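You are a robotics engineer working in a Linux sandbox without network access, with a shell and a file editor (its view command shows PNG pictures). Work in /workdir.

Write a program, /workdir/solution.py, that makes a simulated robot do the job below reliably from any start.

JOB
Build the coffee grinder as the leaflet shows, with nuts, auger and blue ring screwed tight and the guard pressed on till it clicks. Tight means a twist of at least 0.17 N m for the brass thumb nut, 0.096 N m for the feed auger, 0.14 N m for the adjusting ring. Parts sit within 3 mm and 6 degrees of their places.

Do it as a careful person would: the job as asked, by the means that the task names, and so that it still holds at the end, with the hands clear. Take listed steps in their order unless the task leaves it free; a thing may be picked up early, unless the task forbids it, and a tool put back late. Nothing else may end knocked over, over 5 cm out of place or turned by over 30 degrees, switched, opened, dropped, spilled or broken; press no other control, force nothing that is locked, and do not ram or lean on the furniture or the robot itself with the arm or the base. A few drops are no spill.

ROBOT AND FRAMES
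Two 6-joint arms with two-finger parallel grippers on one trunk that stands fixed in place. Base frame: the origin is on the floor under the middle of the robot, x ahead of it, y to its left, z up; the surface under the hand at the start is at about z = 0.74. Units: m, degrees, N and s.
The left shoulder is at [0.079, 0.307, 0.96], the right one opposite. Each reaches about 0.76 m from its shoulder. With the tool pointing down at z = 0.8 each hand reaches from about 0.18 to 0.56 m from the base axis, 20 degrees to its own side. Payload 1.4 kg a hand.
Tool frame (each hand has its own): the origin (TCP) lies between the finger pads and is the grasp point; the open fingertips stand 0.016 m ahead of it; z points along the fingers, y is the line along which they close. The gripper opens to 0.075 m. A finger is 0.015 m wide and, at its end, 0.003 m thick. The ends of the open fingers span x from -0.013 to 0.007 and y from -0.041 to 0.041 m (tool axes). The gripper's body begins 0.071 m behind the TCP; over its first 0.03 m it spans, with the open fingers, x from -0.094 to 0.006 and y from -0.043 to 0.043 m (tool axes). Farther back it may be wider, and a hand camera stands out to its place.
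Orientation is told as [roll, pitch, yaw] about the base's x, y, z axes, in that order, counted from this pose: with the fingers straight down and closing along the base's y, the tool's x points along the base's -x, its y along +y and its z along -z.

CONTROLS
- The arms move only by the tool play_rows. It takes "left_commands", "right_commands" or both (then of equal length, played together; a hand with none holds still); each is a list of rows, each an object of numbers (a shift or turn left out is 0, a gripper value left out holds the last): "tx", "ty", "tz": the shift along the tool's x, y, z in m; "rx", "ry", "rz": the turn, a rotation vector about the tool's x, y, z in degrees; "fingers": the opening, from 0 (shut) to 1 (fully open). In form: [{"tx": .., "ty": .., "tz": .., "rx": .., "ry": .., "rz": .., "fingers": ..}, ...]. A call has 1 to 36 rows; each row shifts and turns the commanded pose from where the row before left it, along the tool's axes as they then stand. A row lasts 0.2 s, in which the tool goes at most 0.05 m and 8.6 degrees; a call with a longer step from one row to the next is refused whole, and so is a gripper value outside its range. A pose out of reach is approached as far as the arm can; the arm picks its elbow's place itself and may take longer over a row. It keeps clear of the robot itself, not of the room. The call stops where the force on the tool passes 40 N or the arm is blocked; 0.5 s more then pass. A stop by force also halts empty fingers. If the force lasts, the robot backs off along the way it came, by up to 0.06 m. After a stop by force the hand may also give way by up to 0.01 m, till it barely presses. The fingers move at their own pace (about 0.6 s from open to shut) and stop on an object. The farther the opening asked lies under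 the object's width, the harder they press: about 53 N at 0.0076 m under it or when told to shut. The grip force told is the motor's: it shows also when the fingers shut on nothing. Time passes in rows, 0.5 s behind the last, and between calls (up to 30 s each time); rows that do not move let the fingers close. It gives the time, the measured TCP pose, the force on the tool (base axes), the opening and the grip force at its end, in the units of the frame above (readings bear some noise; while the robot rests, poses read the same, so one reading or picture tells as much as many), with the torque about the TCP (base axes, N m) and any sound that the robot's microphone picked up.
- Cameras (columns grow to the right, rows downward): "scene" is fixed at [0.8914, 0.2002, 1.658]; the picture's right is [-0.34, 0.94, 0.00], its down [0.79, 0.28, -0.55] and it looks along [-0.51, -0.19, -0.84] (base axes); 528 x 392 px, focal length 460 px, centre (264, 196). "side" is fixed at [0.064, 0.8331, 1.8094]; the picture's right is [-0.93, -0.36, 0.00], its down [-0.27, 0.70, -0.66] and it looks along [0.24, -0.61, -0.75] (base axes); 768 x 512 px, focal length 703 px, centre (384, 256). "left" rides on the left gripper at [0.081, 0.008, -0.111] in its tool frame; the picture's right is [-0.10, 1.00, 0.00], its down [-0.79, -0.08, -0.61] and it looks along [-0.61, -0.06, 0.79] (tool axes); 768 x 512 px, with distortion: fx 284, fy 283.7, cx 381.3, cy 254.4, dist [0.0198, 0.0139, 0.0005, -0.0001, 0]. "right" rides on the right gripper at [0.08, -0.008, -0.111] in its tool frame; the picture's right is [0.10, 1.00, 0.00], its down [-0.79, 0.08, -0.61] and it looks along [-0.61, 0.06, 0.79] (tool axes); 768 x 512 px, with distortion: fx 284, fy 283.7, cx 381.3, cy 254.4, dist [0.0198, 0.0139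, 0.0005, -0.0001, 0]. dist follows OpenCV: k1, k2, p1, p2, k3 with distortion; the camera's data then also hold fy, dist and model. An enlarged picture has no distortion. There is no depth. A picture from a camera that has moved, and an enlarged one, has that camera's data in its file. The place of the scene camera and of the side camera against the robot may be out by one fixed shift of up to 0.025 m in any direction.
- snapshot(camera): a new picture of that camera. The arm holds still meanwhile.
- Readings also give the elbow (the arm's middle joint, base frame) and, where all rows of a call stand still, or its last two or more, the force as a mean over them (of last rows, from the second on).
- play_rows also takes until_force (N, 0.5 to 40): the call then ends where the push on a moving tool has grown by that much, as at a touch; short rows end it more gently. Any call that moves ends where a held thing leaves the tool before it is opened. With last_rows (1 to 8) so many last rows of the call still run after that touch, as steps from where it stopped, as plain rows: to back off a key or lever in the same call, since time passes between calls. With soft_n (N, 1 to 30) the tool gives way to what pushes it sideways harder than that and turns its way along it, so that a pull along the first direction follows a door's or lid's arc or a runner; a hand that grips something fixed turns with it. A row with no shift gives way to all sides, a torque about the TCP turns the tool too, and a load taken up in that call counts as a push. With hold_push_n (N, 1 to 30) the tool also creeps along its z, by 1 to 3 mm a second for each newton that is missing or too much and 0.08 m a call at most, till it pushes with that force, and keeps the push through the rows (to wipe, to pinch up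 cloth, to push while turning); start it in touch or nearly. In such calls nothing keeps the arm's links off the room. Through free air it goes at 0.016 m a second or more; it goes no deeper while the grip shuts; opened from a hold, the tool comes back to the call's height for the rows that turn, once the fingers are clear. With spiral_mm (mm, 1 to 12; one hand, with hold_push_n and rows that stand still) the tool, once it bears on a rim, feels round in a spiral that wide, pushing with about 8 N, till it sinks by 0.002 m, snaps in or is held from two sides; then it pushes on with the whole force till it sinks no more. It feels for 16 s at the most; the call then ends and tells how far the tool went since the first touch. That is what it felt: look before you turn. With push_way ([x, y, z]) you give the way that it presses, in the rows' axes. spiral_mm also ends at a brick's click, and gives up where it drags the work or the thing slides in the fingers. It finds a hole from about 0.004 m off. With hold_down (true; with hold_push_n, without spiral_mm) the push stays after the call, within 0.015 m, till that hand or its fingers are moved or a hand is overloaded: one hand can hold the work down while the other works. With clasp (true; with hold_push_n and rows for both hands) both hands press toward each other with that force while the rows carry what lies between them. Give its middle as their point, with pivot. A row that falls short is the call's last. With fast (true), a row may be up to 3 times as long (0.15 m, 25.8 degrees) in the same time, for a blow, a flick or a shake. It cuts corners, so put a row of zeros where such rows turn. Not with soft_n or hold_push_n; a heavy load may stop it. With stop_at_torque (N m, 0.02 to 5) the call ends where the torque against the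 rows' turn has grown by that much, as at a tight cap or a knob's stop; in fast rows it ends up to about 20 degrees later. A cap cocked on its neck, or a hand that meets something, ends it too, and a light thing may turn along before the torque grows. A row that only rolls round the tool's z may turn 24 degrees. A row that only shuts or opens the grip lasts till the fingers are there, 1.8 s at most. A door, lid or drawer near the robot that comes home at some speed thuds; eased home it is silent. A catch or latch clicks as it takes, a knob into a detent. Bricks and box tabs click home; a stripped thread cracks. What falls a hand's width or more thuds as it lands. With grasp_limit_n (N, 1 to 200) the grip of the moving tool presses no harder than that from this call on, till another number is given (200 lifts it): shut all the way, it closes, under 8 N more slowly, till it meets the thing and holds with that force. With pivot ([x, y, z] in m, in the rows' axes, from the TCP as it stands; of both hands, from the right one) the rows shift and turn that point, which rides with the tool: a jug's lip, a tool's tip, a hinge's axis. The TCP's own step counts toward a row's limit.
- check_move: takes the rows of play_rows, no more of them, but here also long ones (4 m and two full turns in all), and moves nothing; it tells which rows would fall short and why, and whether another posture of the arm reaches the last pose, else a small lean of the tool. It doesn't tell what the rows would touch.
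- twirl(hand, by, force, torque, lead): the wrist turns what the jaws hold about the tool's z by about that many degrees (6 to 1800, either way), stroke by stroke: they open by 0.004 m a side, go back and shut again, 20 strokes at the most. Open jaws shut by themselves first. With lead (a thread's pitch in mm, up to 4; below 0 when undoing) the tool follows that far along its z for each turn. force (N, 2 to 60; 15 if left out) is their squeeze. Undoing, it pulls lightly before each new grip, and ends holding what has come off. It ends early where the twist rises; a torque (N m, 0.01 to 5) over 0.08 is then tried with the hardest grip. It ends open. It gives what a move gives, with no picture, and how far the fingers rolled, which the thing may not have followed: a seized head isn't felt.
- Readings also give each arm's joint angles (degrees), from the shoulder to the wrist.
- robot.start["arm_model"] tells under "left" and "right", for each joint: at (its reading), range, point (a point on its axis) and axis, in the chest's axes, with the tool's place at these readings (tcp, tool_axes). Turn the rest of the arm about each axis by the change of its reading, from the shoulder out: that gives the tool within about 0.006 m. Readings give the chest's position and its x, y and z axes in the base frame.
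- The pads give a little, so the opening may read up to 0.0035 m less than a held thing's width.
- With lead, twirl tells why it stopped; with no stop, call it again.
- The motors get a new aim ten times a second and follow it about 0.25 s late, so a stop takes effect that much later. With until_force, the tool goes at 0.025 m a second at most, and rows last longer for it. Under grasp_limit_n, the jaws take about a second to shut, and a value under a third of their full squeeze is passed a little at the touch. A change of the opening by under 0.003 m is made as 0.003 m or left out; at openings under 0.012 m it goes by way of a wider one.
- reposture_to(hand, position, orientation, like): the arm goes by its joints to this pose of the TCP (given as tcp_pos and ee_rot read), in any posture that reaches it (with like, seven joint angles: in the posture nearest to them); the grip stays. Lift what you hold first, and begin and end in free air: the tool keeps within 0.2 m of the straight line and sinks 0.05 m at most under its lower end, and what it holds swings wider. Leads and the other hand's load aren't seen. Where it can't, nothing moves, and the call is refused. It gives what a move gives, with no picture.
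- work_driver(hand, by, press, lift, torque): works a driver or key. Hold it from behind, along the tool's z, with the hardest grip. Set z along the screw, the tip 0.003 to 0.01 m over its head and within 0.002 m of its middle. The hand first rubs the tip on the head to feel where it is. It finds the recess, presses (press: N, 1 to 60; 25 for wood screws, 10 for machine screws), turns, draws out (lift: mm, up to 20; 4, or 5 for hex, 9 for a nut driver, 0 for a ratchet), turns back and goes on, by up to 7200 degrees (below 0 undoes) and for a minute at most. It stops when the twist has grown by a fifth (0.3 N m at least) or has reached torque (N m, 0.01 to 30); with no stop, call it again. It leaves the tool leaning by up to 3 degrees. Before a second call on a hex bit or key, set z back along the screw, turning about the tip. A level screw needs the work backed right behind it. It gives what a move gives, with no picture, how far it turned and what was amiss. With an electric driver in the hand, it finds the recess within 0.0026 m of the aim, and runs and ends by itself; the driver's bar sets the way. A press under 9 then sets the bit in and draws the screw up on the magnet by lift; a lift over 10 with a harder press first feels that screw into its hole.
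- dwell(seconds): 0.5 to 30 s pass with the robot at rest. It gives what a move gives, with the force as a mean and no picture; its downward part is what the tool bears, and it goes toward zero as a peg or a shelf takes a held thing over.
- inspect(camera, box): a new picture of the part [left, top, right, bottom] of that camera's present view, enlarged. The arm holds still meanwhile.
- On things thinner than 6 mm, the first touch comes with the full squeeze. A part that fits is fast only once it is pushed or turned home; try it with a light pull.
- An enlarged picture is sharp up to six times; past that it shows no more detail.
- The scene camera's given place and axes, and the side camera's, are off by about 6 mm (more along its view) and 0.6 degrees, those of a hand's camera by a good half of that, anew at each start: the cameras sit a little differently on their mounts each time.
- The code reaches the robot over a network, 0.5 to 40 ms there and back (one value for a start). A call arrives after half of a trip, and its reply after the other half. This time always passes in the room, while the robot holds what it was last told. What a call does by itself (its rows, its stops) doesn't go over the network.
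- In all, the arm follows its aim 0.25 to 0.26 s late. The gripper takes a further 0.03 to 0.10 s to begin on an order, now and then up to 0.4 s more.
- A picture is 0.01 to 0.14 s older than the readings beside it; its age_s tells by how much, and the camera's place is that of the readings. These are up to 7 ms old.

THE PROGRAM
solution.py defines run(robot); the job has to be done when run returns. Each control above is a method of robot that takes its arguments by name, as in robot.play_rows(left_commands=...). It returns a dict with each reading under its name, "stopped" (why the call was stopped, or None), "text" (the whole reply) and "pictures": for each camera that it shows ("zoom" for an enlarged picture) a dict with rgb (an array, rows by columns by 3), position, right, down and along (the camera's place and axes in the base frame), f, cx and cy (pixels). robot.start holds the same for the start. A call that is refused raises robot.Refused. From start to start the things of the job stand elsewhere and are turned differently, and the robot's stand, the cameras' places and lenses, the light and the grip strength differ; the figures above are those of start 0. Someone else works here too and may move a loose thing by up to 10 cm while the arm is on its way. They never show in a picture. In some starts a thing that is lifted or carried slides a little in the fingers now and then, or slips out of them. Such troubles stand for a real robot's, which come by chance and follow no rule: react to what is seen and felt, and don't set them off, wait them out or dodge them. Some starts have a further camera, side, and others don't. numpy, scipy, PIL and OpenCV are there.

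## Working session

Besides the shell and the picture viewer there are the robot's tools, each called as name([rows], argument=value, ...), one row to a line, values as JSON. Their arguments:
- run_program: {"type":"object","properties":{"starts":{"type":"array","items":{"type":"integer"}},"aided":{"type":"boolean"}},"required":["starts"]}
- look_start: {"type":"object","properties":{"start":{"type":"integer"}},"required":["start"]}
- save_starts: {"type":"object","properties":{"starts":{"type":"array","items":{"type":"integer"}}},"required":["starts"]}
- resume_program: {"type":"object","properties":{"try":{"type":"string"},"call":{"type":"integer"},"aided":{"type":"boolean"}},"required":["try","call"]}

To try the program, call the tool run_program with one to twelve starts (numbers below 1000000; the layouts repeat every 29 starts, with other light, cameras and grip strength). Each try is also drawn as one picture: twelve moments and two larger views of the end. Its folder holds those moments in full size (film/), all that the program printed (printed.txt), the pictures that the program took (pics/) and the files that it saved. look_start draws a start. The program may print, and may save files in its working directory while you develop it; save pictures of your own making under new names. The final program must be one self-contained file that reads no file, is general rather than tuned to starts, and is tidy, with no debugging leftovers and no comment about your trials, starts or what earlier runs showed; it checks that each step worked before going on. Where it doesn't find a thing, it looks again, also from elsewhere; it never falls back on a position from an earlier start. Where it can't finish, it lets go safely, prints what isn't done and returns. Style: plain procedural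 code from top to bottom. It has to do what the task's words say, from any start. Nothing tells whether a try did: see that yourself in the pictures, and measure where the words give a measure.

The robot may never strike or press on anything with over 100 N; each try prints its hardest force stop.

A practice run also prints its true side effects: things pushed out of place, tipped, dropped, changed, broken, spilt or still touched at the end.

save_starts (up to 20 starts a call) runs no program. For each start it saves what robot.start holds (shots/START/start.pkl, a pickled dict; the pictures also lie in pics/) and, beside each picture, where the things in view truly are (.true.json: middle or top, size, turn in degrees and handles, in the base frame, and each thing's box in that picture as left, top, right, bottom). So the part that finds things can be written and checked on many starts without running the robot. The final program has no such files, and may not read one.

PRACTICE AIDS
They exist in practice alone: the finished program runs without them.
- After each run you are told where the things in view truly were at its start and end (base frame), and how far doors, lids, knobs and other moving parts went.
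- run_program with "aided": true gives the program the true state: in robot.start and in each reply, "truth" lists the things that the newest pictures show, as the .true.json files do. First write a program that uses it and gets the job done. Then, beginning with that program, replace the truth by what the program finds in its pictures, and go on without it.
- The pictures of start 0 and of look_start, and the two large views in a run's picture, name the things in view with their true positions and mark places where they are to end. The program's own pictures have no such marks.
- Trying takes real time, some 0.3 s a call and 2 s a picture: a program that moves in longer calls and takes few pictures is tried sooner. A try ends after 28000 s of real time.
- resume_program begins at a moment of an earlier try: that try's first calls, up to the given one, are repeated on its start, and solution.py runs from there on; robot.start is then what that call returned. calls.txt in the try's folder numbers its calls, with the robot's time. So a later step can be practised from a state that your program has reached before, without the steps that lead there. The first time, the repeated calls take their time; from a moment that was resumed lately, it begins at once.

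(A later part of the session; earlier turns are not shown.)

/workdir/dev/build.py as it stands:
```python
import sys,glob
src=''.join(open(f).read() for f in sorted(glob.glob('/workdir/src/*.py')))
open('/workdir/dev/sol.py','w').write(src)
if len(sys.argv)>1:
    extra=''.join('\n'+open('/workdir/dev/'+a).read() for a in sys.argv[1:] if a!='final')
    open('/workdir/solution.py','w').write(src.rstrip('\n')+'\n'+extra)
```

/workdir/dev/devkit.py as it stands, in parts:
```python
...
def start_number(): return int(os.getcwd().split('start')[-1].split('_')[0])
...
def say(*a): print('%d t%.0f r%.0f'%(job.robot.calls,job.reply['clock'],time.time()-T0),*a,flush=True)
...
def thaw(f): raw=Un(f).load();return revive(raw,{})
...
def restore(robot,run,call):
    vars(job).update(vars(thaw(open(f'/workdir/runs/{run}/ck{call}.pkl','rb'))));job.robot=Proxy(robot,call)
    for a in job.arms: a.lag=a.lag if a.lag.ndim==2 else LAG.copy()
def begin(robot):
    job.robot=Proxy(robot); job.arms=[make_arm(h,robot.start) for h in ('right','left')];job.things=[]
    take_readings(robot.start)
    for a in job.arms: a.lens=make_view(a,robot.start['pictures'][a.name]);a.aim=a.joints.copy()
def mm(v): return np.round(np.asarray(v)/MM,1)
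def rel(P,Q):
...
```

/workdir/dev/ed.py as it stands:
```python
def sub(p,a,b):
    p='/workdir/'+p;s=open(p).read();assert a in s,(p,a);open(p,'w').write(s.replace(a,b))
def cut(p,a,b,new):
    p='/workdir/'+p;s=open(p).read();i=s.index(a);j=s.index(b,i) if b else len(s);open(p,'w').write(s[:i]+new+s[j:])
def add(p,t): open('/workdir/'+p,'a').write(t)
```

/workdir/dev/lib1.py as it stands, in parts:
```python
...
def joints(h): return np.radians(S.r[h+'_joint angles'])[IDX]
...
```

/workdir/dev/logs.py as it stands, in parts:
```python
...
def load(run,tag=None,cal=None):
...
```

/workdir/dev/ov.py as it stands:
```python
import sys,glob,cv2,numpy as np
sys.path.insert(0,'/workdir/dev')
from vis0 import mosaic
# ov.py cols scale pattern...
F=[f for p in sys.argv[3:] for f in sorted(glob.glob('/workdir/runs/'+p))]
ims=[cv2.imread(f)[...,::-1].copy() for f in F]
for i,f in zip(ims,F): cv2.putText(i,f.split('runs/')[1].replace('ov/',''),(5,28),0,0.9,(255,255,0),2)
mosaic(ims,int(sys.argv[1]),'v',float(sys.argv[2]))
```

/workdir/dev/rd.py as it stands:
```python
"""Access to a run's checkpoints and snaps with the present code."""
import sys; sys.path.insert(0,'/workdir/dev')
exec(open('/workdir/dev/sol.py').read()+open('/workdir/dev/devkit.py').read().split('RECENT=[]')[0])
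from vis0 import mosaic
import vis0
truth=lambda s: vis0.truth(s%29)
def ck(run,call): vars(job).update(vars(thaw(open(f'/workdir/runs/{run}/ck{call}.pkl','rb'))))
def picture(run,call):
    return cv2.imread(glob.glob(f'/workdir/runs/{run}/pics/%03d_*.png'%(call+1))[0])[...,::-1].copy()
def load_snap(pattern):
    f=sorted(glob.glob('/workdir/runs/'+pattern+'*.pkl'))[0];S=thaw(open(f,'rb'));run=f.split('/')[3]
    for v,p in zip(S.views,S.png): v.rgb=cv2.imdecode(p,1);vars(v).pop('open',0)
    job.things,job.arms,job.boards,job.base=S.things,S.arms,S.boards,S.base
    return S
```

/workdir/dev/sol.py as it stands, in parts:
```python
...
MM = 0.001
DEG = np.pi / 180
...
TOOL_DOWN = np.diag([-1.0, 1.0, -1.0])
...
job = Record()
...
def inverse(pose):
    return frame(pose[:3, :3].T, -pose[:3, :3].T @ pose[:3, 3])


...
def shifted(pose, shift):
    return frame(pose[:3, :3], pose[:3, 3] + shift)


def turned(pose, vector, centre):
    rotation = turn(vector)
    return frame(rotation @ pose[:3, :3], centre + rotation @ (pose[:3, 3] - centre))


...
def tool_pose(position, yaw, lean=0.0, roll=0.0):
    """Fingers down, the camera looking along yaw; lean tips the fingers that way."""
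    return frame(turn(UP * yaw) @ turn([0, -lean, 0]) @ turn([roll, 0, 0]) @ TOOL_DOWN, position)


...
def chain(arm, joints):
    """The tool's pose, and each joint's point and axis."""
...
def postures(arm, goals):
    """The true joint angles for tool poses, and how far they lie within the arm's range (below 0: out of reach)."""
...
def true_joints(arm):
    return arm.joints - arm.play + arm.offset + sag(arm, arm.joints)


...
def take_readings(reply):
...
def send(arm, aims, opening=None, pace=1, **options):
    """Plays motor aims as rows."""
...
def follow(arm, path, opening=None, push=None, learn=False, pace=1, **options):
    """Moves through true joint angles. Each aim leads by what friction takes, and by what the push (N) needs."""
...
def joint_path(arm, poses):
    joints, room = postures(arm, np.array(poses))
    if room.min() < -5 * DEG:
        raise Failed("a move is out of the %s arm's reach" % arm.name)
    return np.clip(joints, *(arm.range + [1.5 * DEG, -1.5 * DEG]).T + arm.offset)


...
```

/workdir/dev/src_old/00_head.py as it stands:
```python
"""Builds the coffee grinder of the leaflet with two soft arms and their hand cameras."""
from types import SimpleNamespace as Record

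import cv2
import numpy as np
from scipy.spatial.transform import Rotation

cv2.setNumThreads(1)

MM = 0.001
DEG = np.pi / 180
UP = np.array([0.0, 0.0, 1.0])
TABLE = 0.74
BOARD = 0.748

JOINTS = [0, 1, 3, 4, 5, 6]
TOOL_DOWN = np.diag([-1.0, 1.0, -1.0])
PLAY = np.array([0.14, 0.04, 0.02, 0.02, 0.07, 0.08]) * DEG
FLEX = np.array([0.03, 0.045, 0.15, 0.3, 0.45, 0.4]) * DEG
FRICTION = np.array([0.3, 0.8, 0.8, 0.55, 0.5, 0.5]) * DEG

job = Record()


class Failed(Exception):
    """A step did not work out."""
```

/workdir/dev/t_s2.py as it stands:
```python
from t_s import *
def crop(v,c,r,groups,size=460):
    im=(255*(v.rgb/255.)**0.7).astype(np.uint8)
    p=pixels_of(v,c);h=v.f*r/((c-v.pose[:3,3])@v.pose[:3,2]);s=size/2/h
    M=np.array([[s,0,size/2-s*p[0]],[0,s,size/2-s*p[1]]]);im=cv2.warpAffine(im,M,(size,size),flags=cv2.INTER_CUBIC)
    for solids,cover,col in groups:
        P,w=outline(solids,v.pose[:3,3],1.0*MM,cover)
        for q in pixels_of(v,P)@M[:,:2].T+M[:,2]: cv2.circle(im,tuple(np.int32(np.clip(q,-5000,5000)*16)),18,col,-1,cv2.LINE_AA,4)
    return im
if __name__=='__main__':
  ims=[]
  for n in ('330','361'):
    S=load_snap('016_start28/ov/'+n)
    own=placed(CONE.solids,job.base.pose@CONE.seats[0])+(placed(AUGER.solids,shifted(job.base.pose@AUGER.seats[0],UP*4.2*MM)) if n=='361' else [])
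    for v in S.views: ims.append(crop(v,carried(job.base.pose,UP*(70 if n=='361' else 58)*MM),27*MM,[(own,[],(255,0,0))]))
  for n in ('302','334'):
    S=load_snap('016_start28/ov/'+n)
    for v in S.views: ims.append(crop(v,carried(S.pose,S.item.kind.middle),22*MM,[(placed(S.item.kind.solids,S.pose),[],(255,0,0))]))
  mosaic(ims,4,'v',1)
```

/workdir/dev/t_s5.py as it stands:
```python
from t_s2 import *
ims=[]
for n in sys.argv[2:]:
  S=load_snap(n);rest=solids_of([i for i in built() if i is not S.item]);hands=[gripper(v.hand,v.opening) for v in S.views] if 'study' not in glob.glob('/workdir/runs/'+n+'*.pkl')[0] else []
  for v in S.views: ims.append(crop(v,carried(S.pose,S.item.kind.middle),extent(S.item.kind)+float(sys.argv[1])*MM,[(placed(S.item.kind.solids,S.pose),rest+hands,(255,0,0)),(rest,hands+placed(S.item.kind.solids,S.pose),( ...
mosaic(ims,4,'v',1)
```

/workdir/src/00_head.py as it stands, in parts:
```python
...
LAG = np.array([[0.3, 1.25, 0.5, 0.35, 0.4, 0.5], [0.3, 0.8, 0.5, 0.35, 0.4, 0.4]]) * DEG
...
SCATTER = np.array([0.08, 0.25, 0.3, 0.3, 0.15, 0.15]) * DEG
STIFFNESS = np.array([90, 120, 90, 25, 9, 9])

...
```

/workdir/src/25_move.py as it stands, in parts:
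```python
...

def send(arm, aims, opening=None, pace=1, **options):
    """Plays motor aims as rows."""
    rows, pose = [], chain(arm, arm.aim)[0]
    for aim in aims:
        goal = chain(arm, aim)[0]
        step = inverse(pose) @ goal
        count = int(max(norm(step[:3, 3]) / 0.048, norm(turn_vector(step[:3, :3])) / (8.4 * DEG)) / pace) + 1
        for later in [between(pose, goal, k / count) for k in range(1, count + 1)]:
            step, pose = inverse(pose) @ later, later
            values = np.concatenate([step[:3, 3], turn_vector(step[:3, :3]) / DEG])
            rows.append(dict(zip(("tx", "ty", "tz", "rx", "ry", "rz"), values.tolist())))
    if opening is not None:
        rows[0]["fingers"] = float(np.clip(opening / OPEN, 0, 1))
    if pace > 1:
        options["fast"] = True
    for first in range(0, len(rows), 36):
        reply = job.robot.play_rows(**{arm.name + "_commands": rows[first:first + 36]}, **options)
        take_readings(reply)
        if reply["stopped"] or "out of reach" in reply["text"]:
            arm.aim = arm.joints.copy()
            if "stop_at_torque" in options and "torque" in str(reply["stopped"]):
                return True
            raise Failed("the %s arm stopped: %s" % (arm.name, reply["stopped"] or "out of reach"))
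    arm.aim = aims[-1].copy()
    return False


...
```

```bash
cd /workdir && cat dev/mv.py; python3 dev/mv.py 019_start28 430 452; python3 dev/mv.py 019_start28 469 475; cd dev; python3 t_s5.py 22 019_start28/ov/481 019_start28/ov/516
```

```text
import pickle,sys,numpy as np
np.set_printoptions(precision=2,suppress=True,linewidth=190,formatter={'float':'{:5.2f}'.format})
M=pickle.load(open(f'/workdir/runs/{sys.argv[1]}/moves.pkl','rb'));a,b=map(int,sys.argv[2:4])
for c,n,(aim0,j0),aim,j,F,T,o,h in M:
    if a<=c<=b: print(c,n[0],'lead',np.degrees(aim-j0),'went',np.degrees(j-j0),'lag',np.degrees(aim-j),np.round(F,1))
430 r lead [-0.81  4.03 -1.03 -3.59 -0.97 -1.01] went [-0.65  3.16 -0.26 -3.16 -0.30 -0.88] lag [-0.17  0.87 -0.77 -0.43 -0.67 -0.13] [-0.70 -0.30  0.70]
431 r lead [ 0.00 -1.73 -0.10  0.02 -0.97  0.79] went [ 0.13 -1.34  0.04  0.33 -0.11  0.90] lag [-0.13 -0.39 -0.14 -0.31 -0.86 -0.10] [ 1.30 -0.30 -0.60]
432 r lead [ 0.00  1.56 -0.10  0.04 -1.00 -0.92] went [ 0.06  0.38  0.07  0.21 -0.19 -0.33] lag [-0.06  1.19 -0.17 -0.17 -0.82 -0.59] [-0.50 -0.10  0.00]
433 r lead [ 0.46  3.67 -0.10 -2.75 -0.20 -0.70] went [ 0.42  1.86  0.07 -2.12  0.11 -0.03] lag [ 0.04  1.81 -0.17 -0.62 -0.30 -0.67] [-0.80  0.10  2.80]
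434 r lead [ 0.00  1.56 -0.10  0.04  0.98 -0.20] went [ 0.03 -0.05  0.02  0.01  0.41  0.06] lag [-0.03  1.62 -0.12  0.02  0.57 -0.25] [-2.60  1.00  4.10]
435 r lead [ 0.00  2.00 -0.10  0.04  0.76 -0.20] went [ 0.03  0.20  0.09 -0.54  0.04  0.02] lag [-0.03  1.80 -0.19  0.58  0.72 -0.22] [-1.60  0.00  3.20]
436 r lead [ 0.00  2.14 -0.10  0.04  0.99 -0.20] went [ 0.01  0.11  0.02 -0.47  0.17 -0.04] lag [-0.00  2.03 -0.13  0.50  0.81 -0.16] [-1.00 -0.20  3.80]
437 r lead [-0.00  2.03 -0.13  0.50  0.81 -0.16] went [-0.10  0.75  0.03 -0.18 -0.04  0.06] lag [ 0.10  1.28 -0.15  0.68  0.85 -0.23] [-1.30 -0.10  2.60]
438 r lead [ 0.00 -6.46 -1.40  6.69 -0.00 -0.20] went [ 0.12 -6.09 -0.33  6.20  0.08  0.02] lag [-0.11 -0.36 -1.06  0.49 -0.08 -0.21] [ 0.10 -0.50 -2.00]
439 l lead [-51.36 -58.35 64.55  0.08  1.36 -23.92] went [-51.12 -57.91 64.32  0.33  1.15 -23.17] lag [-0.24 -0.45  0.23 -0.25  0.20 -0.75] [ 1.80  0.70  1.50]
440 r lead [43.74 33.34 -74.12 41.75  1.86  2.05] went [43.88 32.04 -72.58 41.11  1.69  2.19] lag [-0.13  1.30 -1.54  0.64  0.17 -0.13] [-3.40 -2.90  0.30]
441 l lead [26.19 -6.17 -2.95 -25.78 -33.80 -13.70] went [26.00 -5.58 -2.30 -25.38 -33.29 -12.69] lag [ 0.19 -0.59 -0.65 -0.40 -0.51 -1.01] [-0.40 -0.20 -0.90]
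444 r lead [-0.02  2.70 -2.97  0.04 -0.04  2.26] went [-0.01  1.77 -2.19  1.57  0.29  2.03] lag [-0.01  0.93 -0.78 -1.53 -0.32  0.23] [-3.40 -4.60 -0.70]
445 r lead [-0.02  0.24 -2.48  0.03 -1.50 -1.82] went [-0.18  0.04 -1.98  2.27 -0.56 -1.35] lag [ 0.16  0.20 -0.50 -2.23 -0.94 -0.47] [ 0.90  0.40 -0.20]
446 r lead [-0.02  0.24 -0.10 -2.41 -0.08  1.00] went [ 0.05  0.08 -0.07  0.13  0.24  0.95] lag [-0.07  0.16 -0.03 -2.55 -0.32  0.05] [-2.50 -2.40 -0.20]
447 r lead [-0.02  2.23 -2.94 -0.05 -0.08  0.41] went [-0.06  1.55 -2.80  2.37  0.04  0.30] lag [ 0.04  0.68 -0.14 -2.42 -0.12  0.11] [-2.70 -2.40  0.80]
448 r lead [-0.02  1.51 -2.57 -0.06 -0.08 -0.20] went [-0.09  1.13 -2.38  2.03 -0.05 -0.07] lag [ 0.08  0.39 -0.19 -2.08 -0.03 -0.12] [-0.30 -0.30  0.10]
449 r lead [-0.02  1.11 -2.46 -0.06 -0.08  1.26] went [-0.06  0.77 -2.06  1.83 -0.05  1.10] lag [ 0.04  0.34 -0.40 -1.89 -0.04  0.17] [-0.20  0.00 -0.70]
450 r lead [-0.02  1.17 -2.70 -0.06 -1.53 -2.14] went [ 0.02  0.99 -2.59  2.30 -0.61 -1.32] lag [-0.04  0.17 -0.10 -2.35 -0.92 -0.82] [-3.50 -3.60  0.60]
451 r lead [-0.02  1.29 -2.85 -0.06 -0.10 -0.26] went [-0.03  1.41 -3.39  2.73  0.08 -0.00] lag [ 0.01 -0.12  0.54 -2.79 -0.18 -0.26] [-0.90 -1.20  0.10]
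452 r lead [-0.02  0.98  0.14 -0.02 -0.10 -0.26] went [-0.04  0.68 -0.73  0.57  0.02 -0.05] lag [ 0.02  0.30  0.87 -0.59 -0.13 -0.21] [ 0.00 -0.40  0.00]
469 r lead [-0.76 -0.19  0.00 -0.97 -0.12 -0.34] went [-0.03 -0.03  0.33 -1.04  0.30  0.17] lag [-0.73 -0.16 -0.33  0.06 -0.41 -0.51] [-0.10  0.40 -1.20]
470 r lead [-0.79 -0.19  0.00  0.03 -0.12 -0.34] went [-0.34 -0.06  0.17  0.04 -0.11 -0.06] lag [-0.45 -0.12 -0.16 -0.00 -0.01 -0.28] [ 1.70 -0.10 -0.50]
471 r lead [ 0.56  3.47 -0.86 -2.30 -0.12 -0.34] went [ 0.73  2.81  0.04 -1.77  0.06  0.07] lag [-0.17  0.66 -0.90 -0.52 -0.18 -0.41] [-0.80  0.50  1.00]
472 r lead [-0.16 -0.19  0.00 -1.23  1.29 -0.34] went [ 0.01 -0.06  0.36 -0.93  1.13  0.02] lag [-0.17 -0.12 -0.36 -0.30  0.16 -0.36] [ 0.40 -0.80 -0.60]
473 r lead [-0.16 -0.19  0.00 -0.95 -1.37  0.38] went [ 0.27 -0.00  0.36 -0.64 -0.21  0.52] lag [-0.43 -0.18 -0.36 -0.31 -1.16 -0.14] [ 0.00  0.40 -0.30]
474 r lead [-0.92 -0.19  0.00 -0.97 -0.23 -0.34] went [-0.37 -0.06  0.45 -0.67  0.30 -0.04] lag [-0.56 -0.13 -0.45 -0.31 -0.53 -0.30] [ 0.50  0.50 -1.00]
475 r lead [-0.56 -0.13 -0.45 -0.31 -0.53 -0.30] went [-0.18 -0.10  0.01 -0.04 -0.22  0.10] lag [-0.38 -0.02 -0.46 -0.27 -0.31 -0.40] [ 0.10  0.10 -0.20]
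```

View /workdir/pics/v.png

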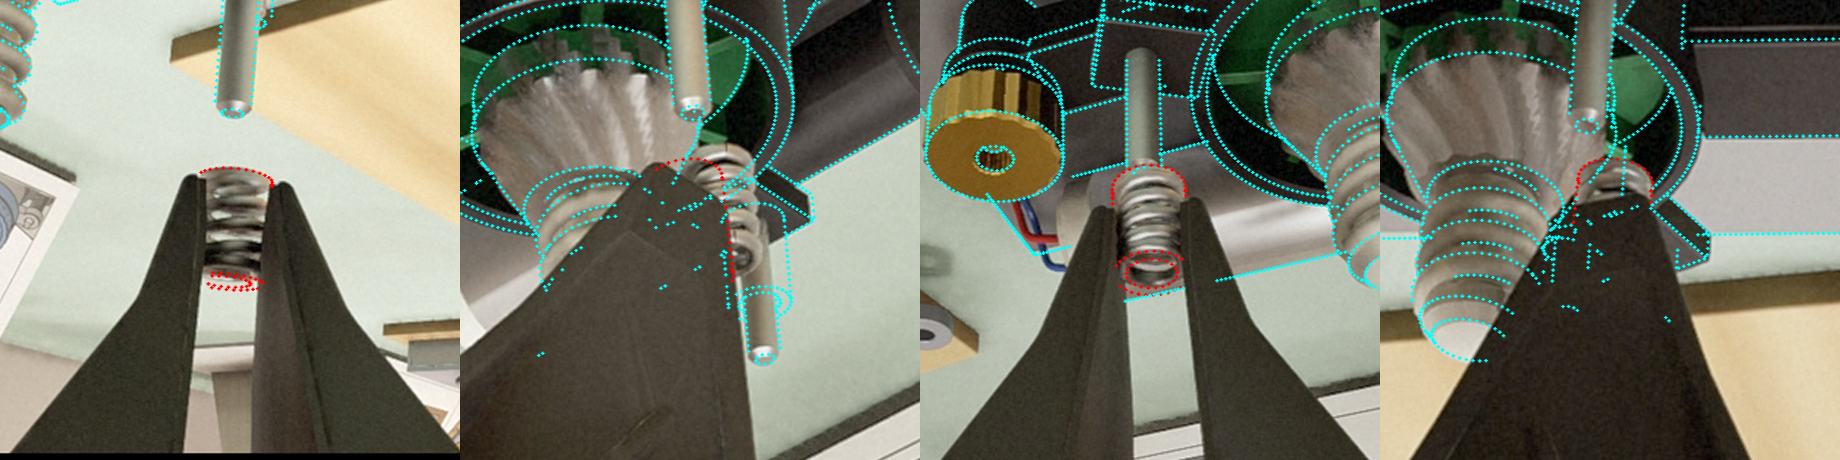

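```bash
cd /workdir && ls runs/019_start28; sed -n '440,447p' runs/019_start28/calls.txt | cut -c1-420; python3 - <<'EOF'
import pickle,numpy as np
np.set_printoptions(precision=2,suppress=True,linewidth=190,formatter={'float':'{:6.2f}'.format})
M=pickle.load(open('/workdir/runs/019_start28/moves.pkl','rb'))
for c,n,(aim0,j0),aim,j,F,T,o,h in M:
    if n=='right' and 436<=c<=492: print(c,'j',np.degrees(j),'lag',np.degrees(aim-j),'dir',''.join('+' if d>.15 else '-' if d<-.15 else '0' for d in np.degrees(j-j0)))
S=pickle.load(open('shots/28/start.pkl','rb'));print(S['arm_model']['right']['range'])
EOF
```

```text
calls.txt
ck461.pkl
ck498.pkl
ck532.pkl
ck568.pkl
ck602.pkl
ck663.pkl
film
film.png
moves.pkl
ov
pics
printed.txt
solution.py
440 735.6 s play_rows
441 737.8 s play_rows
442 737.9 s inspect
443 737.9 s inspect
444 742.1 s play_rows
445 743.4 s play_rows
446 744.6 s play_rows
447 745.8 s play_rows
436 j [ -2.36  30.54 131.61 -23.30  90.53  -2.22] lag [ -0.00   2.03  -0.13   0.50   0.81  -0.16] dir 000-+0
437 j [ -2.46  31.29 131.64 -23.48  90.49  -2.15] lag [  0.10   1.28  -0.15   0.68   0.85  -0.23] dir 0+0-00
438 j [ -2.35  25.20 131.31 -17.28  90.57  -2.14] lag [ -0.11  -0.36  -1.06   0.49  -0.08  -0.21] dir 0--+00
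440 j [ 41.50  57.20  58.71  23.80  92.28   0.09] lag [ -0.13   1.30  -1.54   0.64   0.17  -0.13] dir ++-+++
444 j [ 41.42  59.04  56.27  25.45  92.61   2.11] lag [ -0.01   0.93  -0.78  -1.53  -0.32   0.23] dir 0+-+++
445 j [ 41.24  59.08  54.29  27.72  92.05   0.75] lag [  0.16   0.20  -0.50  -2.23  -0.94  -0.47] dir -0-+--
446 j [ 41.29  59.16  54.22  27.85  92.29   1.70] lag [ -0.07   0.16  -0.03  -2.55  -0.32   0.05] dir 0000++
447 j [ 41.23  60.71  51.42  30.22  92.32   2.00] lag [  0.04   0.68  -0.14  -2.42  -0.12   0.11] dir 0+-+0+
448 j [ 41.14  61.83  49.05  32.25  92.27   1.93] lag [  0.08   0.39  -0.19  -2.08  -0.03  -0.12] dir 0+-+00
449 j [ 41.08  62.60  46.98  34.08  92.23   3.03] lag [  0.04   0.34  -0.40  -1.89  -0.04   0.17] dir 0+-+0+
450 j [ 41.10  63.60  44.39  36.37  91.62   1.71] lag [ -0.04   0.17  -0.10  -2.35  -0.92  -0.82] dir 0+-+--
451 j [ 41.08  65.00  41.00  39.11  91.70   1.70] lag [  0.01  -0.12   0.54  -2.79  -0.18  -0.26] dir 0+-+00
452 j [ 41.04  65.68  40.27  39.67  91.72   1.65] lag [  0.02   0.30   0.87  -0.59  -0.13  -0.21] dir 0+-+00
453 j [ 41.04  65.75  40.30  39.81  91.70   1.60] lag [ -0.02   0.72   0.10  -0.16  -0.08  -0.21] dir 000000
454 j [ 41.05  66.06  40.29  39.90  91.70   1.61] lag [ -0.03   0.53   0.16  -0.11  -0.10  -0.27] dir 0+0000
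455 j [ 41.75  62.59  51.52  28.83  93.35   1.14] lag [  0.30  -0.49   1.32  -3.69   0.48  -0.53] dir +-+-+-
456 j [ 41.70  62.57  51.51  29.01  93.30   1.20] lag [  0.03  -0.25   0.15  -0.21  -0.06  -0.33] dir 000+00
457 j [ 41.70  62.60  51.45  29.14  93.27   1.15] lag [  0.04  -0.28   0.21  -0.33  -0.03  -0.27] dir 000000
458 j [ 41.54  62.34  44.23  37.80  93.21   1.14] lag [  0.14  -2.24   1.50  -1.04  -0.04  -0.26] dir ---+00
459 j [ 41.60  62.05  44.29  37.81  93.11   1.12] lag [  0.08  -1.95   1.44  -1.05   0.06  -0.24] dir 0-0000
462 j [ -5.30  10.30 134.03  20.89  76.81 -43.60] lag [ -0.85  -0.41  -0.51   0.42  -0.78  -1.19] dir --+---
464 j [  4.53  10.78 133.53  22.23 105.43  42.67] lag [ -0.18   0.27  -0.63   0.04   0.20  -0.30] dir ++-+++
466 j [ -1.02   8.41 155.84 -24.18  89.79  -2.32] lag [ -0.81   0.64  -0.10  -0.52  -1.14  -1.01] dir --+---
468 j [ -1.57  13.53 156.98 -30.67  88.91  -2.80] lag [ -0.61   0.72  -0.08  -0.59  -0.66  -0.64] dir -++---
469 j [ -1.60  13.50 157.32 -31.71  89.21  -2.63] lag [ -0.73  -0.16  -0.33   0.06  -0.41  -0.51] dir 00+-++
470 j [ -1.94  13.44 157.49 -31.67  89.10  -2.69] lag [ -0.45  -0.12  -0.16  -0.00  -0.01  -0.28] dir -0+000
471 j [ -1.20  16.24 157.52 -33.45  89.17  -2.62] lag [ -0.17   0.66  -0.90  -0.52  -0.18  -0.41] dir ++0-00
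472 j [ -1.19  16.18 157.88 -34.38  90.30  -2.60] lag [ -0.17  -0.12  -0.36  -0.30   0.16  -0.36] dir 00+-+0
473 j [ -0.93  16.18 158.25 -35.02  90.09  -2.08] lag [ -0.43  -0.18  -0.36  -0.31  -1.16  -0.14] dir +0+--+
474 j [ -1.30  16.12 158.70 -35.68  90.39  -2.11] lag [ -0.56  -0.13  -0.45  -0.31  -0.53  -0.30] dir -0+-+0
475 j [ -1.47  16.01 158.71 -35.72  90.17  -2.01] lag [ -0.38  -0.02  -0.46  -0.27  -0.31  -0.40] dir -000-0
476 j [ -1.26   6.30 158.33 -25.48  90.28  -1.93] lag [ -0.38  -0.26  -1.19   0.67  -0.35  -0.42] dir +--+00
478 j [ 47.79  54.08  62.87  21.79  92.75   1.33] lag [  0.17   0.38  -0.18   0.22   0.08  -0.22] dir ++-+++
482 j [ 47.70  54.42  62.60  20.93  92.67  -0.05] lag [ -0.05   0.84   0.04  -0.55  -0.20  -0.72] dir 0+0-0-
483 j [ 47.67  54.77  62.56  21.01  92.70  -0.01] lag [ -0.15   0.67   0.05  -0.11  -0.29  -0.36] dir 0+0000
484 j [ 47.59  54.76  62.32  21.43  92.62   0.38] lag [ -0.09  -0.05   0.25  -0.45  -0.18   0.11] dir 00-+0+
485 j [ 47.54  54.80  61.48  21.49  92.65  -0.11] lag [ -0.12  -0.10   0.84  -1.01  -0.29  -0.71] dir 00-00-
486 j [ 47.57  55.06  61.60  21.89  92.67   0.50] lag [ -0.21   0.91  -0.10   0.46  -0.28  -0.05] dir 0+0+0+
487 j [ 47.56  55.02  61.59  21.88  92.68  -0.06] lag [ -0.16   0.05   0.01  -0.08  -0.26  -0.63] dir 00000-
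488 j [ 47.51  55.01  61.60  21.86  92.62   0.39] lag [ -0.13   0.01  -0.01  -0.06  -0.21   0.09] dir 00000+
489 j [ 47.52  55.01  61.60  21.86  92.62   0.83] lag [ -0.18   0.00   0.01  -0.09  -0.25  -0.05] dir 00000+
490 j [ 47.53  55.97  61.23  21.73  92.64   0.79] lag [ -0.19   1.26   0.38   0.07  -0.28  -0.26] dir 0+-000
491 j [ 47.51  56.96  60.71  21.52  92.58   0.78] lag [ -0.15   0.66   0.52   0.15  -0.19  -0.29] dir 0+--00
492 j [ 48.00  56.00  67.82  12.51  93.49   0.29] lag [  0.19  -1.11   0.63   0.01   0.26  -0.58] dir +-+-+-
[[-148.0, 173.0], [-88.0, 118.0], [0.0, 0.0], [2.0, 175.0], [-88.0, 88.0], [2.0, 178.0], [-118.0, 118.0]]
```

```bash
cd /workdir && python3 - <<'EOF'
import pickle,numpy as np
np.set_printoptions(precision=2,suppress=True,linewidth=190,formatter={'float':'{:6.2f}'.format})
M=pickle.load(open('/workdir/runs/019_start28/moves.pkl','rb'))
for c,n,(aim0,j0),aim,j,F,T,o,h in M:
    if n=='right' and 440<=c<=459: print(c,'F',F,'T',T)
EOF
python3 dev/ov.py 1 1 '019_start28/ov/443*.jpg'; ls runs/019_start28/film
```

```text
440 F [ -3.40  -2.90   0.30] T [  0.04   0.00   0.04]
444 F [ -3.40  -4.60  -0.70] T [  0.01  -0.02   0.01]
445 F [  0.90   0.40  -0.20] T [ -0.05   0.03  -0.05]
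446 F [ -2.50  -2.40  -0.20] T [  0.02   0.02   0.01]
447 F [ -2.70  -2.40   0.80] T [  0.06  -0.01  -0.01]
448 F [ -0.30  -0.30   0.10] T [ -0.03   0.00   0.00]
449 F [ -0.20   0.00  -0.70] T [ -0.02  -0.02   0.03]
450 F [ -3.50  -3.60   0.60] T [ -0.04   0.03   0.00]
451 F [ -0.90  -1.20   0.10] T [ -0.06   0.04  -0.01]
452 F [  0.00  -0.40   0.00] T [ -0.02   0.02   0.02]
453 F [ -1.10  -1.20  -0.80] T [  0.02  -0.02   0.02]
454 F [ -2.70  -1.60   0.10] T [  0.00   0.03   0.01]
455 F [ -1.10  -0.50   3.90] T [  0.00   0.08   0.01]
456 F [ -0.20  -0.90  -0.30] T [  0.01   0.00   0.03]
457 F [ -1.00  -0.70  -1.20] T [  0.00  -0.02   0.02]
458 F [  2.00   1.70   0.10] T [ -0.02   0.02   0.02]
459 F [  0.50   0.70   0.20] T [ -0.03   0.00  -0.05]
00_708s.png
01_746s.png
02_746s.png
03_785s.png
04_827s.png
05_873s.png
06_873s.png
07_928s.png
08_980s.png
09_1037s.png
10_1037s.png
11_1067s.png
```

View /workdir/runs/019_start28/ov/443_held_rtspring.jpg

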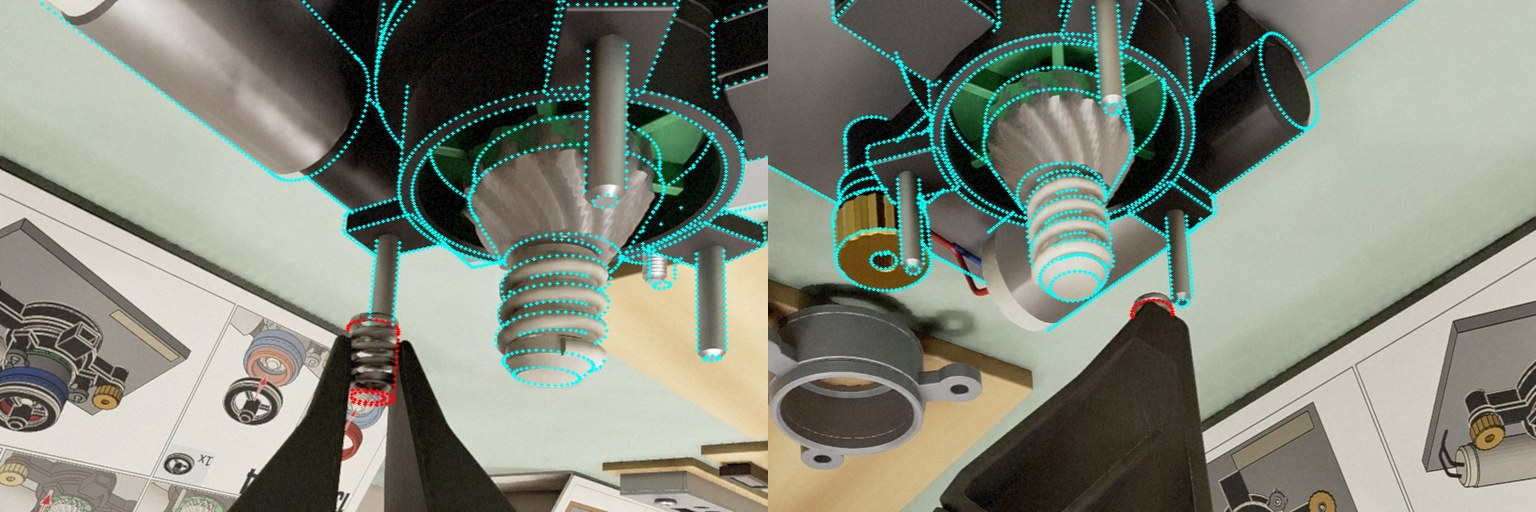

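```bash
cd /workdir/dev && cat > t_w.py <<'EOF'
from rd import *
from scipy.optimize import least_squares
np.set_printoptions(precision=2,suppress=True,linewidth=190,formatter={'float':'{:5.2f}'.format})
for run in sys.argv[1:]:
  f=sorted(glob.glob(f'/workdir/runs/{run}/ck*.pkl'))[0];vars(job).update(vars(thaw(open(f,'rb'))))
  M=pickle.load(open(f'/workdir/runs/{run}/moves.pkl','rb'))
  for arm in job.arms:
    D=[(aim,j,j-j0) for c,n,(aim0,j0),aim,j,F,T,o,h in M if n==arm.name and F[2]<2.5 and np.abs(aim-j).max()<2*DEG]
    if len(D)<15: continue
    A,J,Wt=map(np.array,zip(*D));P=np.array([chain(arm,a)[0] for a in A]);c=P[:,:3,3].mean(0)
    up,dn=Wt>1.5*DEG,Wt<-1.5*DEG;A0=postures(arm,P)[0]
    def res(x,full=False):
        W=shifted(turned(np.eye(4),x[3:6],c),x[:3]);T=A+postures(arm,W@P)[0]-A0
        r=(T-J-up*x[6:12]+dn*x[12:18])/DEG
        return r if full else np.r_[r[up|dn],x[:3]/0.02,x[3:6]/0.05]
    for free in (0,1):
        s=least_squares(lambda x:res(np.r_[x[:6]*free,x[6:]]),np.zeros(18),loss='soft_l1',f_scale=.3);x=np.r_[s.x[:6]*free,s.x[6:]];r=res(x,True)
        print(run,arm.name,len(D),'W',x[:3]/MM,x[3:6]/DEG,'up',x[6:12]/DEG,'dn',x[12:]/DEG,'rms',np.array([r[(up|dn)[:,k],k].std() for k in range(6)]))
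EOF
python3 t_w.py 019_start28 016_start28 014_start28 017_start28
```

```text
019_start28 right 56 W [ 0.00 -0.00  0.00] [ 0.00  0.00 -0.00] up [ 0.04  0.64  0.13  0.16  0.27 -0.07] dn [ 0.38  0.19  0.65  0.37  0.72  0.87] rms [ 0.20  0.45  0.42  0.61  0.20  0.18]
019_start28 right 56 W [-2.04  0.75 -0.97] [-0.03  0.27 -0.26] up [ 0.24  0.53  0.50  0.30  0.38  0.37] dn [ 0.22  0.60  0.50  0.38  0.56  0.40] rms [ 0.16  0.39  0.34  0.60  0.13  0.16]
019_start28 left 117 W [ 0.00  0.00  0.00] [ 0.00  0.00 -0.00] up [ 0.06  1.09  0.27  0.16  0.39 -0.12] dn [ 0.32  0.48  0.56  0.40  0.43  1.03] rms [ 0.21  0.74  0.64  0.44  0.23  0.21]
019_start28 left 117 W [-2.07 -1.45 -0.79] [-0.24  0.35  0.36] up [ 0.17  0.92  0.63  0.27  0.27  0.39] dn [ 0.28  0.72  0.49  0.32  0.50  0.51] rms [ 0.18  0.73  0.33  0.30  0.18  0.18]
016_start28 left 89 W [ 0.00  0.00  0.00] [ 0.00  0.00 -0.00] up [ 0.28  0.63  0.33  0.46  0.37  0.44] dn [ 0.23  0.93  0.58  0.37  0.49  0.37] rms [ 0.14  0.41  0.31  0.24  0.16  0.22]
016_start28 left 89 W [-0.94 -0.31  0.33] [-0.10  0.20  0.07] up [ 0.28  0.54  0.34  0.68  0.33  0.52] dn [ 0.26  1.02  0.58  0.10  0.46  0.31] rms [ 0.13  0.38  0.32  0.20  0.16  0.22]
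014_start28 left 87 W [ 0.00  0.00  0.00] [ 0.00  0.00  0.00] up [-0.19 -1.34  0.78  0.54  0.35  0.27] dn [ 0.30  0.79 -0.63  0.31 -0.35  0.85] rms [ 0.24  0.50  0.33  0.63  0.31  0.34]
014_start28 left 87 W [-1.04 -3.34 -5.67] [-1.80  0.25  0.70] up [-0.33 -1.59  2.29 -1.96 -1.32  0.88] dn [ 0.49  0.94 -2.67  2.51  1.27  0.25] rms [ 0.22  0.45  0.34  0.63  0.31  0.33]
017_start28 left 45 W [ 0.00  0.00  0.00] [ 0.00  0.00  0.00] up [ 0.34 -0.33  0.27  0.40 -0.23  0.28] dn [-0.18  1.03 -0.04  0.96 -0.01  0.75] rms [ 0.19  0.42  0.48  0.23  0.28  0.54]
017_start28 left 45 W [-3.67 -0.14 -3.43] [-0.44 -0.13  0.25] up [ 0.45 -1.29  2.71 -1.79 -0.58  0.59] dn [-0.24  1.92 -2.72  2.75  0.31  0.38] rms [ 0.21  0.36  0.33  0.01  0.29  0.55]
```

```bash
cd /workdir
cat > dev/x5.py <<'EOF'
def anchor(arm,aim):
    pose=inverse(arm.stand)@chain(arm,aim)[0];like=np.insert(np.degrees(aim),2,0).tolist()
    r=job.robot.reposture_to(hand=arm.name,position=pose[:3,3].tolist(),orientation=Rotation.from_matrix(pose[:3,:3]@TOOL_DOWN).as_euler('xyz',degrees=True).tolist(),like=like)
    j0=arm.joints.copy();take_readings(r);arm.aim=aim.copy()
    say('anchor went',(arm.joints-j0)/DEG,'lag',(aim-arm.joints)/DEG,[l for l in r['text'].split('\n') if not l.startswith(('left_','right_','chest','clock'))])
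def probe(arm):
    a=arm.aim.copy();L=[]
    for s in (1,-1,-1,1,1,-1,-1,1):
        a=a+s*3*DEG;send(arm,np.linspace(arm.aim,a,4)[1:]);L.append((s,(arm.aim-arm.joints)/DEG))
    up=np.mean([l for s,l in L if s>0],0);dn=np.mean([l for s,l in L if s<0],0);say('offset',(up+dn)/2,'lag',(up-dn)/2)
def run(robot):
    begin(robot);arm=job.arms[0];job.boards=[]
    try:
        probe(arm);anchor(arm,arm.aim);probe(arm)
        anchor(arm,arm.aim+np.array([1,-1,1,-1,1,-1])*2*DEG);probe(arm)
        far=joint_path(arm,[tool_pose([0.53,-0.05,0.9],0.5,25*DEG)])[0]
        follow(arm,[far]);say(arm.joints/DEG);probe(arm)
        try: follow(arm,[true_joints(arm)+np.array([3,0,3,0,0,40])*DEG],until_force=0.5)
        except Failed as e: say(e)
        probe(arm);anchor(arm,arm.joints.copy());probe(arm)
        anchor(arm,joint_path(arm,[tool_pose([0.3,-0.3,0.9],0,0)])[0]);probe(arm)
    except Exception: traceback.print_exc(file=sys.stdout)
EOF
python3 dev/build.py devkit.py x5.py
```

```text
(no output)
```

run_program(starts=[28])

```text
start 28: the program ran to its end; ended at 73 s after 62 calls; force stops 0; side effects: none; picture: runs/020_start28/film.png
truly, at the start (base frame, m): grinder base middle [0.494, 0.11, 0.779], turned -99.0 degrees; drive gear middle [0.351, 0.269, 0.757], turned -30.0 degrees; grinding chamber middle [0.521, 0.34, 0.772], turned -90.0 degrees; felt washer middle [0.431, 0.28, 0.757], turned -90.0 degrees; paddle wheel middle [0.421, 0.36, 0.759], turned -90.0 degrees; cone burr middle [0.341, 0.39, 0.764], turned -90.0 degrees; short spring middle [0.475, -0.322, 0.747], turned -139.0 degrees; short spring middle [0.355, -0.135, 0.755], turned 15.0 degrees; short spring middle [0.371, -0.308, 0.755], turned 73.0 degrees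; burr carrier middle [0.521, -0.062, 0.759], turned -168.0 degrees; ring burr middle [0.493, 0.474, 0.76], turned 13.0 degrees; hopper gasket middle [0.416, -0.19, 0.753], turned -90.0 degrees; brass thumb nut middle [0.298, -0.033, 0.751], turned 61.0 degrees; brass thumb nut middle [0.563, -0.303, 0.755], turned -81.0 degrees; feed auger middle [0.304, 0.533, 0.749], turned -171.0 degrees; adjusting ring middle [0.416, -0.049, 0.756], turned 26.0 degrees
truly, at the end (base frame, m): grinder base middle [0.494, 0.11, 0.779], turned -99.0 degrees; drive gear middle [0.351, 0.269, 0.757], turned -30.0 degrees; grinding chamber middle [0.521, 0.34, 0.772], turned -90.0 degrees; felt washer middle [0.431, 0.28, 0.757], turned -90.0 degrees; paddle wheel middle [0.421, 0.36, 0.759], turned -90.0 degrees; cone burr middle [0.341, 0.39, 0.764], turned -90.0 degrees; short spring middle [0.475, -0.322, 0.747], turned -139.0 degrees; short spring middle [0.355, -0.135, 0.755], turned 15.0 degrees; short spring middle [0.371, -0.308, 0.755], turned 73.0 degrees; burr carrier middle [0.521, -0.062, 0.759], turned -168.0 degrees; ring burr middle [0.493, 0.474, 0.76], turned 13.0 degrees; hopper gasket middle [0.416, -0.19, 0.753], turned -90.0 degrees; brass thumb nut middle [0.298, -0.033, 0.751], turned 61.0 degrees; brass thumb nut middle [0.563, -0.303, 0.755], turned -81.0 degrees; feed auger middle [0.304, 0.533, 0.749], turned -171.0 degrees; adjusting ring middle [0.416, -0.049, 0.756], turned 26.0 degrees
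8 t10 r9 offset [-0.01  0.   -0.11 -0.11 -0.08 -0.01] lag [0.24 0.56 0.56 0.38 0.5  0.41]
9 t10 r10 anchor went [ 0.04  0.08 -0.02  0.05 -0.08  0.03] lag [0.19 0.4  0.23 0.06 0.51 0.51] []
17 t20 r19 offset [-0.03  0.04 -0.2   0.03 -0.08  0.03] lag [0.23 0.73 0.42 0.42 0.53 0.36]
18 t20 r20 anchor went [ 2.26 -0.14  1.53 -0.76  2.25 -0.86] lag [ 0.16 -0.92  0.31 -0.44  0.31 -0.41] []
26 t30 r29 offset [ 0.03 -0.03 -0.04 -0.11 -0.07  0.05] lag [0.28 0.71 0.45 0.38 0.56 0.38]
27 t32 r31 [27.88 48.21 53.49 52.29 89.7  -0.63]
35 t42 r38 offset [-0.06  0.06 -0.44  0.13 -0.08 -0.1 ] lag [0.13 1.06 0.36 0.56 0.41 0.37]
36 t42 r39   !! stopped in row 1 (right hand): the force on the tool changed by as much as was asked; the commanded pose now lies on the row's line, as far along as the tool got right joints allow a turn about the tool's z of: [120.0, -120.0] stopped in row 1 (right hand): the force on the tool changed by as much as was asked; the commanded pose now lies on the row's line, as far along as the tool got
36 t43 r39 the right arm stopped: stopped in row 1 (right hand): the force on the tool changed by as much as was asked; the commanded pose now lies on the row's line, as far along as the tool got
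44 t52 r46 offset [ 0.01 -0.03 -0.35  0.24  0.01  0.34] lag [0.22 1.14 0.36 0.55 0.47 0.28]
45 t53 r47 anchor went [-0.05  0.03 -0.07  0.09 -0.15 -0.03] lag [ 0.05 -0.03  0.07 -0.09  0.15  0.03] []
53 t62 r55 offset [-0.07 -0.2   0.01 -0.05 -0.06  0.04] lag [0.19 0.98 0.59 0.43 0.43 0.29]
54 t63 r56 anchor went [-27.02 -39.72  63.63   7.71   1.86   1.64] lag [-0.24 -0.58  0.43 -0.06  0.01  0.27] []
62 t73 r62 offset [-0.02 -0.15 -0.02  0.01 -0.01  0.03] lag [0.2  0.57 0.39 0.47 0.49 0.26]
```

```bash
cd /workdir && cat > /tmp/e.py <<'EOF'
import sys; sys.path.insert(0,'/workdir/dev')
from ed import *
sub('src/25_move.py','''def send(arm, aims''','''def anchor(arm):
    """Rows are steps from the last command, so after a stop that command is set afresh to where the arm stands."""
    arm.aim = arm.joints.copy()
    pose = inverse(arm.stand) @ chain(arm, arm.aim)[0]
    angles = Rotation.from_matrix(pose[:3, :3] @ TOOL_DOWN).as_euler("xyz", degrees=True)
    try:
        take_readings(job.robot.reposture_to(hand=arm.name, position=pose[:3, 3].tolist(), orientation=angles.tolist(),
                                             like=np.insert(arm.aim / DEG, 2, 0).tolist()))
    except job.robot.Refused as refusal:
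        print("The %s arm keeps its last command: %s" % (arm.name, refusal))


def send(arm, aims''')
sub('src/25_move.py','''            arm.aim = arm.joints.copy()
            if "stop''','''            anchor(arm)
            if "stop''')
sub('src/00_head.py','[90, 120, 90, 25, 9, 9]','[90, 120, 90, 10, 9, 9]')
sub('dev/devkit.py',"a.aim=a.joints.copy()\ndef mm","anchor(a)\ndef mm")
sub('dev/devkit.py',"else LAG.copy()","else LAG.copy();anchor(a)")
EOF
python3 /tmp/e.py; cat > dev/x5.py <<'EOF'
def run(robot):
    begin(robot);arm=job.arms[0];job.boards=[];rng=np.random.default_rng(1)
    way=np.array([1,1,1,-1,1,1.])*DEG
    P={'1row2':[-2,-2,0],'2row2':[-2,-2,-1,0],'1row3':[-3,-3,0],'ease3':[-3,-3,-2,-.9,-.25,0],'1row1.5':[-1.5,-1.5,0],'slow':[-2,-2,-1.5,-1,-.75,-.5,-.35,-.2,-.1,0]}
    k=start_number()%3
    pose=[tool_pose([0.36,-0.2,0.85],0.3,0),tool_pose([0.45,-0.02,0.85],0.6,12*DEG),tool_pose([0.53,-0.0,0.85],0.5,25*DEG)][k]
    q=joint_path(arm,[pose])[0];follow(arm,[q]);say(q/DEG)
    for name,prof in P.items():
        L=[]
        for n in range(9):
            a=q+rng.uniform(-.4,.4,6)*DEG;send(arm,[a+way*s for s in prof]);L.append((a-arm.joints)/way)
        say('%-8s'%name,np.mean(L[1:],0),'sd',np.std(L[1:],0))
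EOF
python3 dev/build.py devkit.py x5.py
```

```text
(no output)
```

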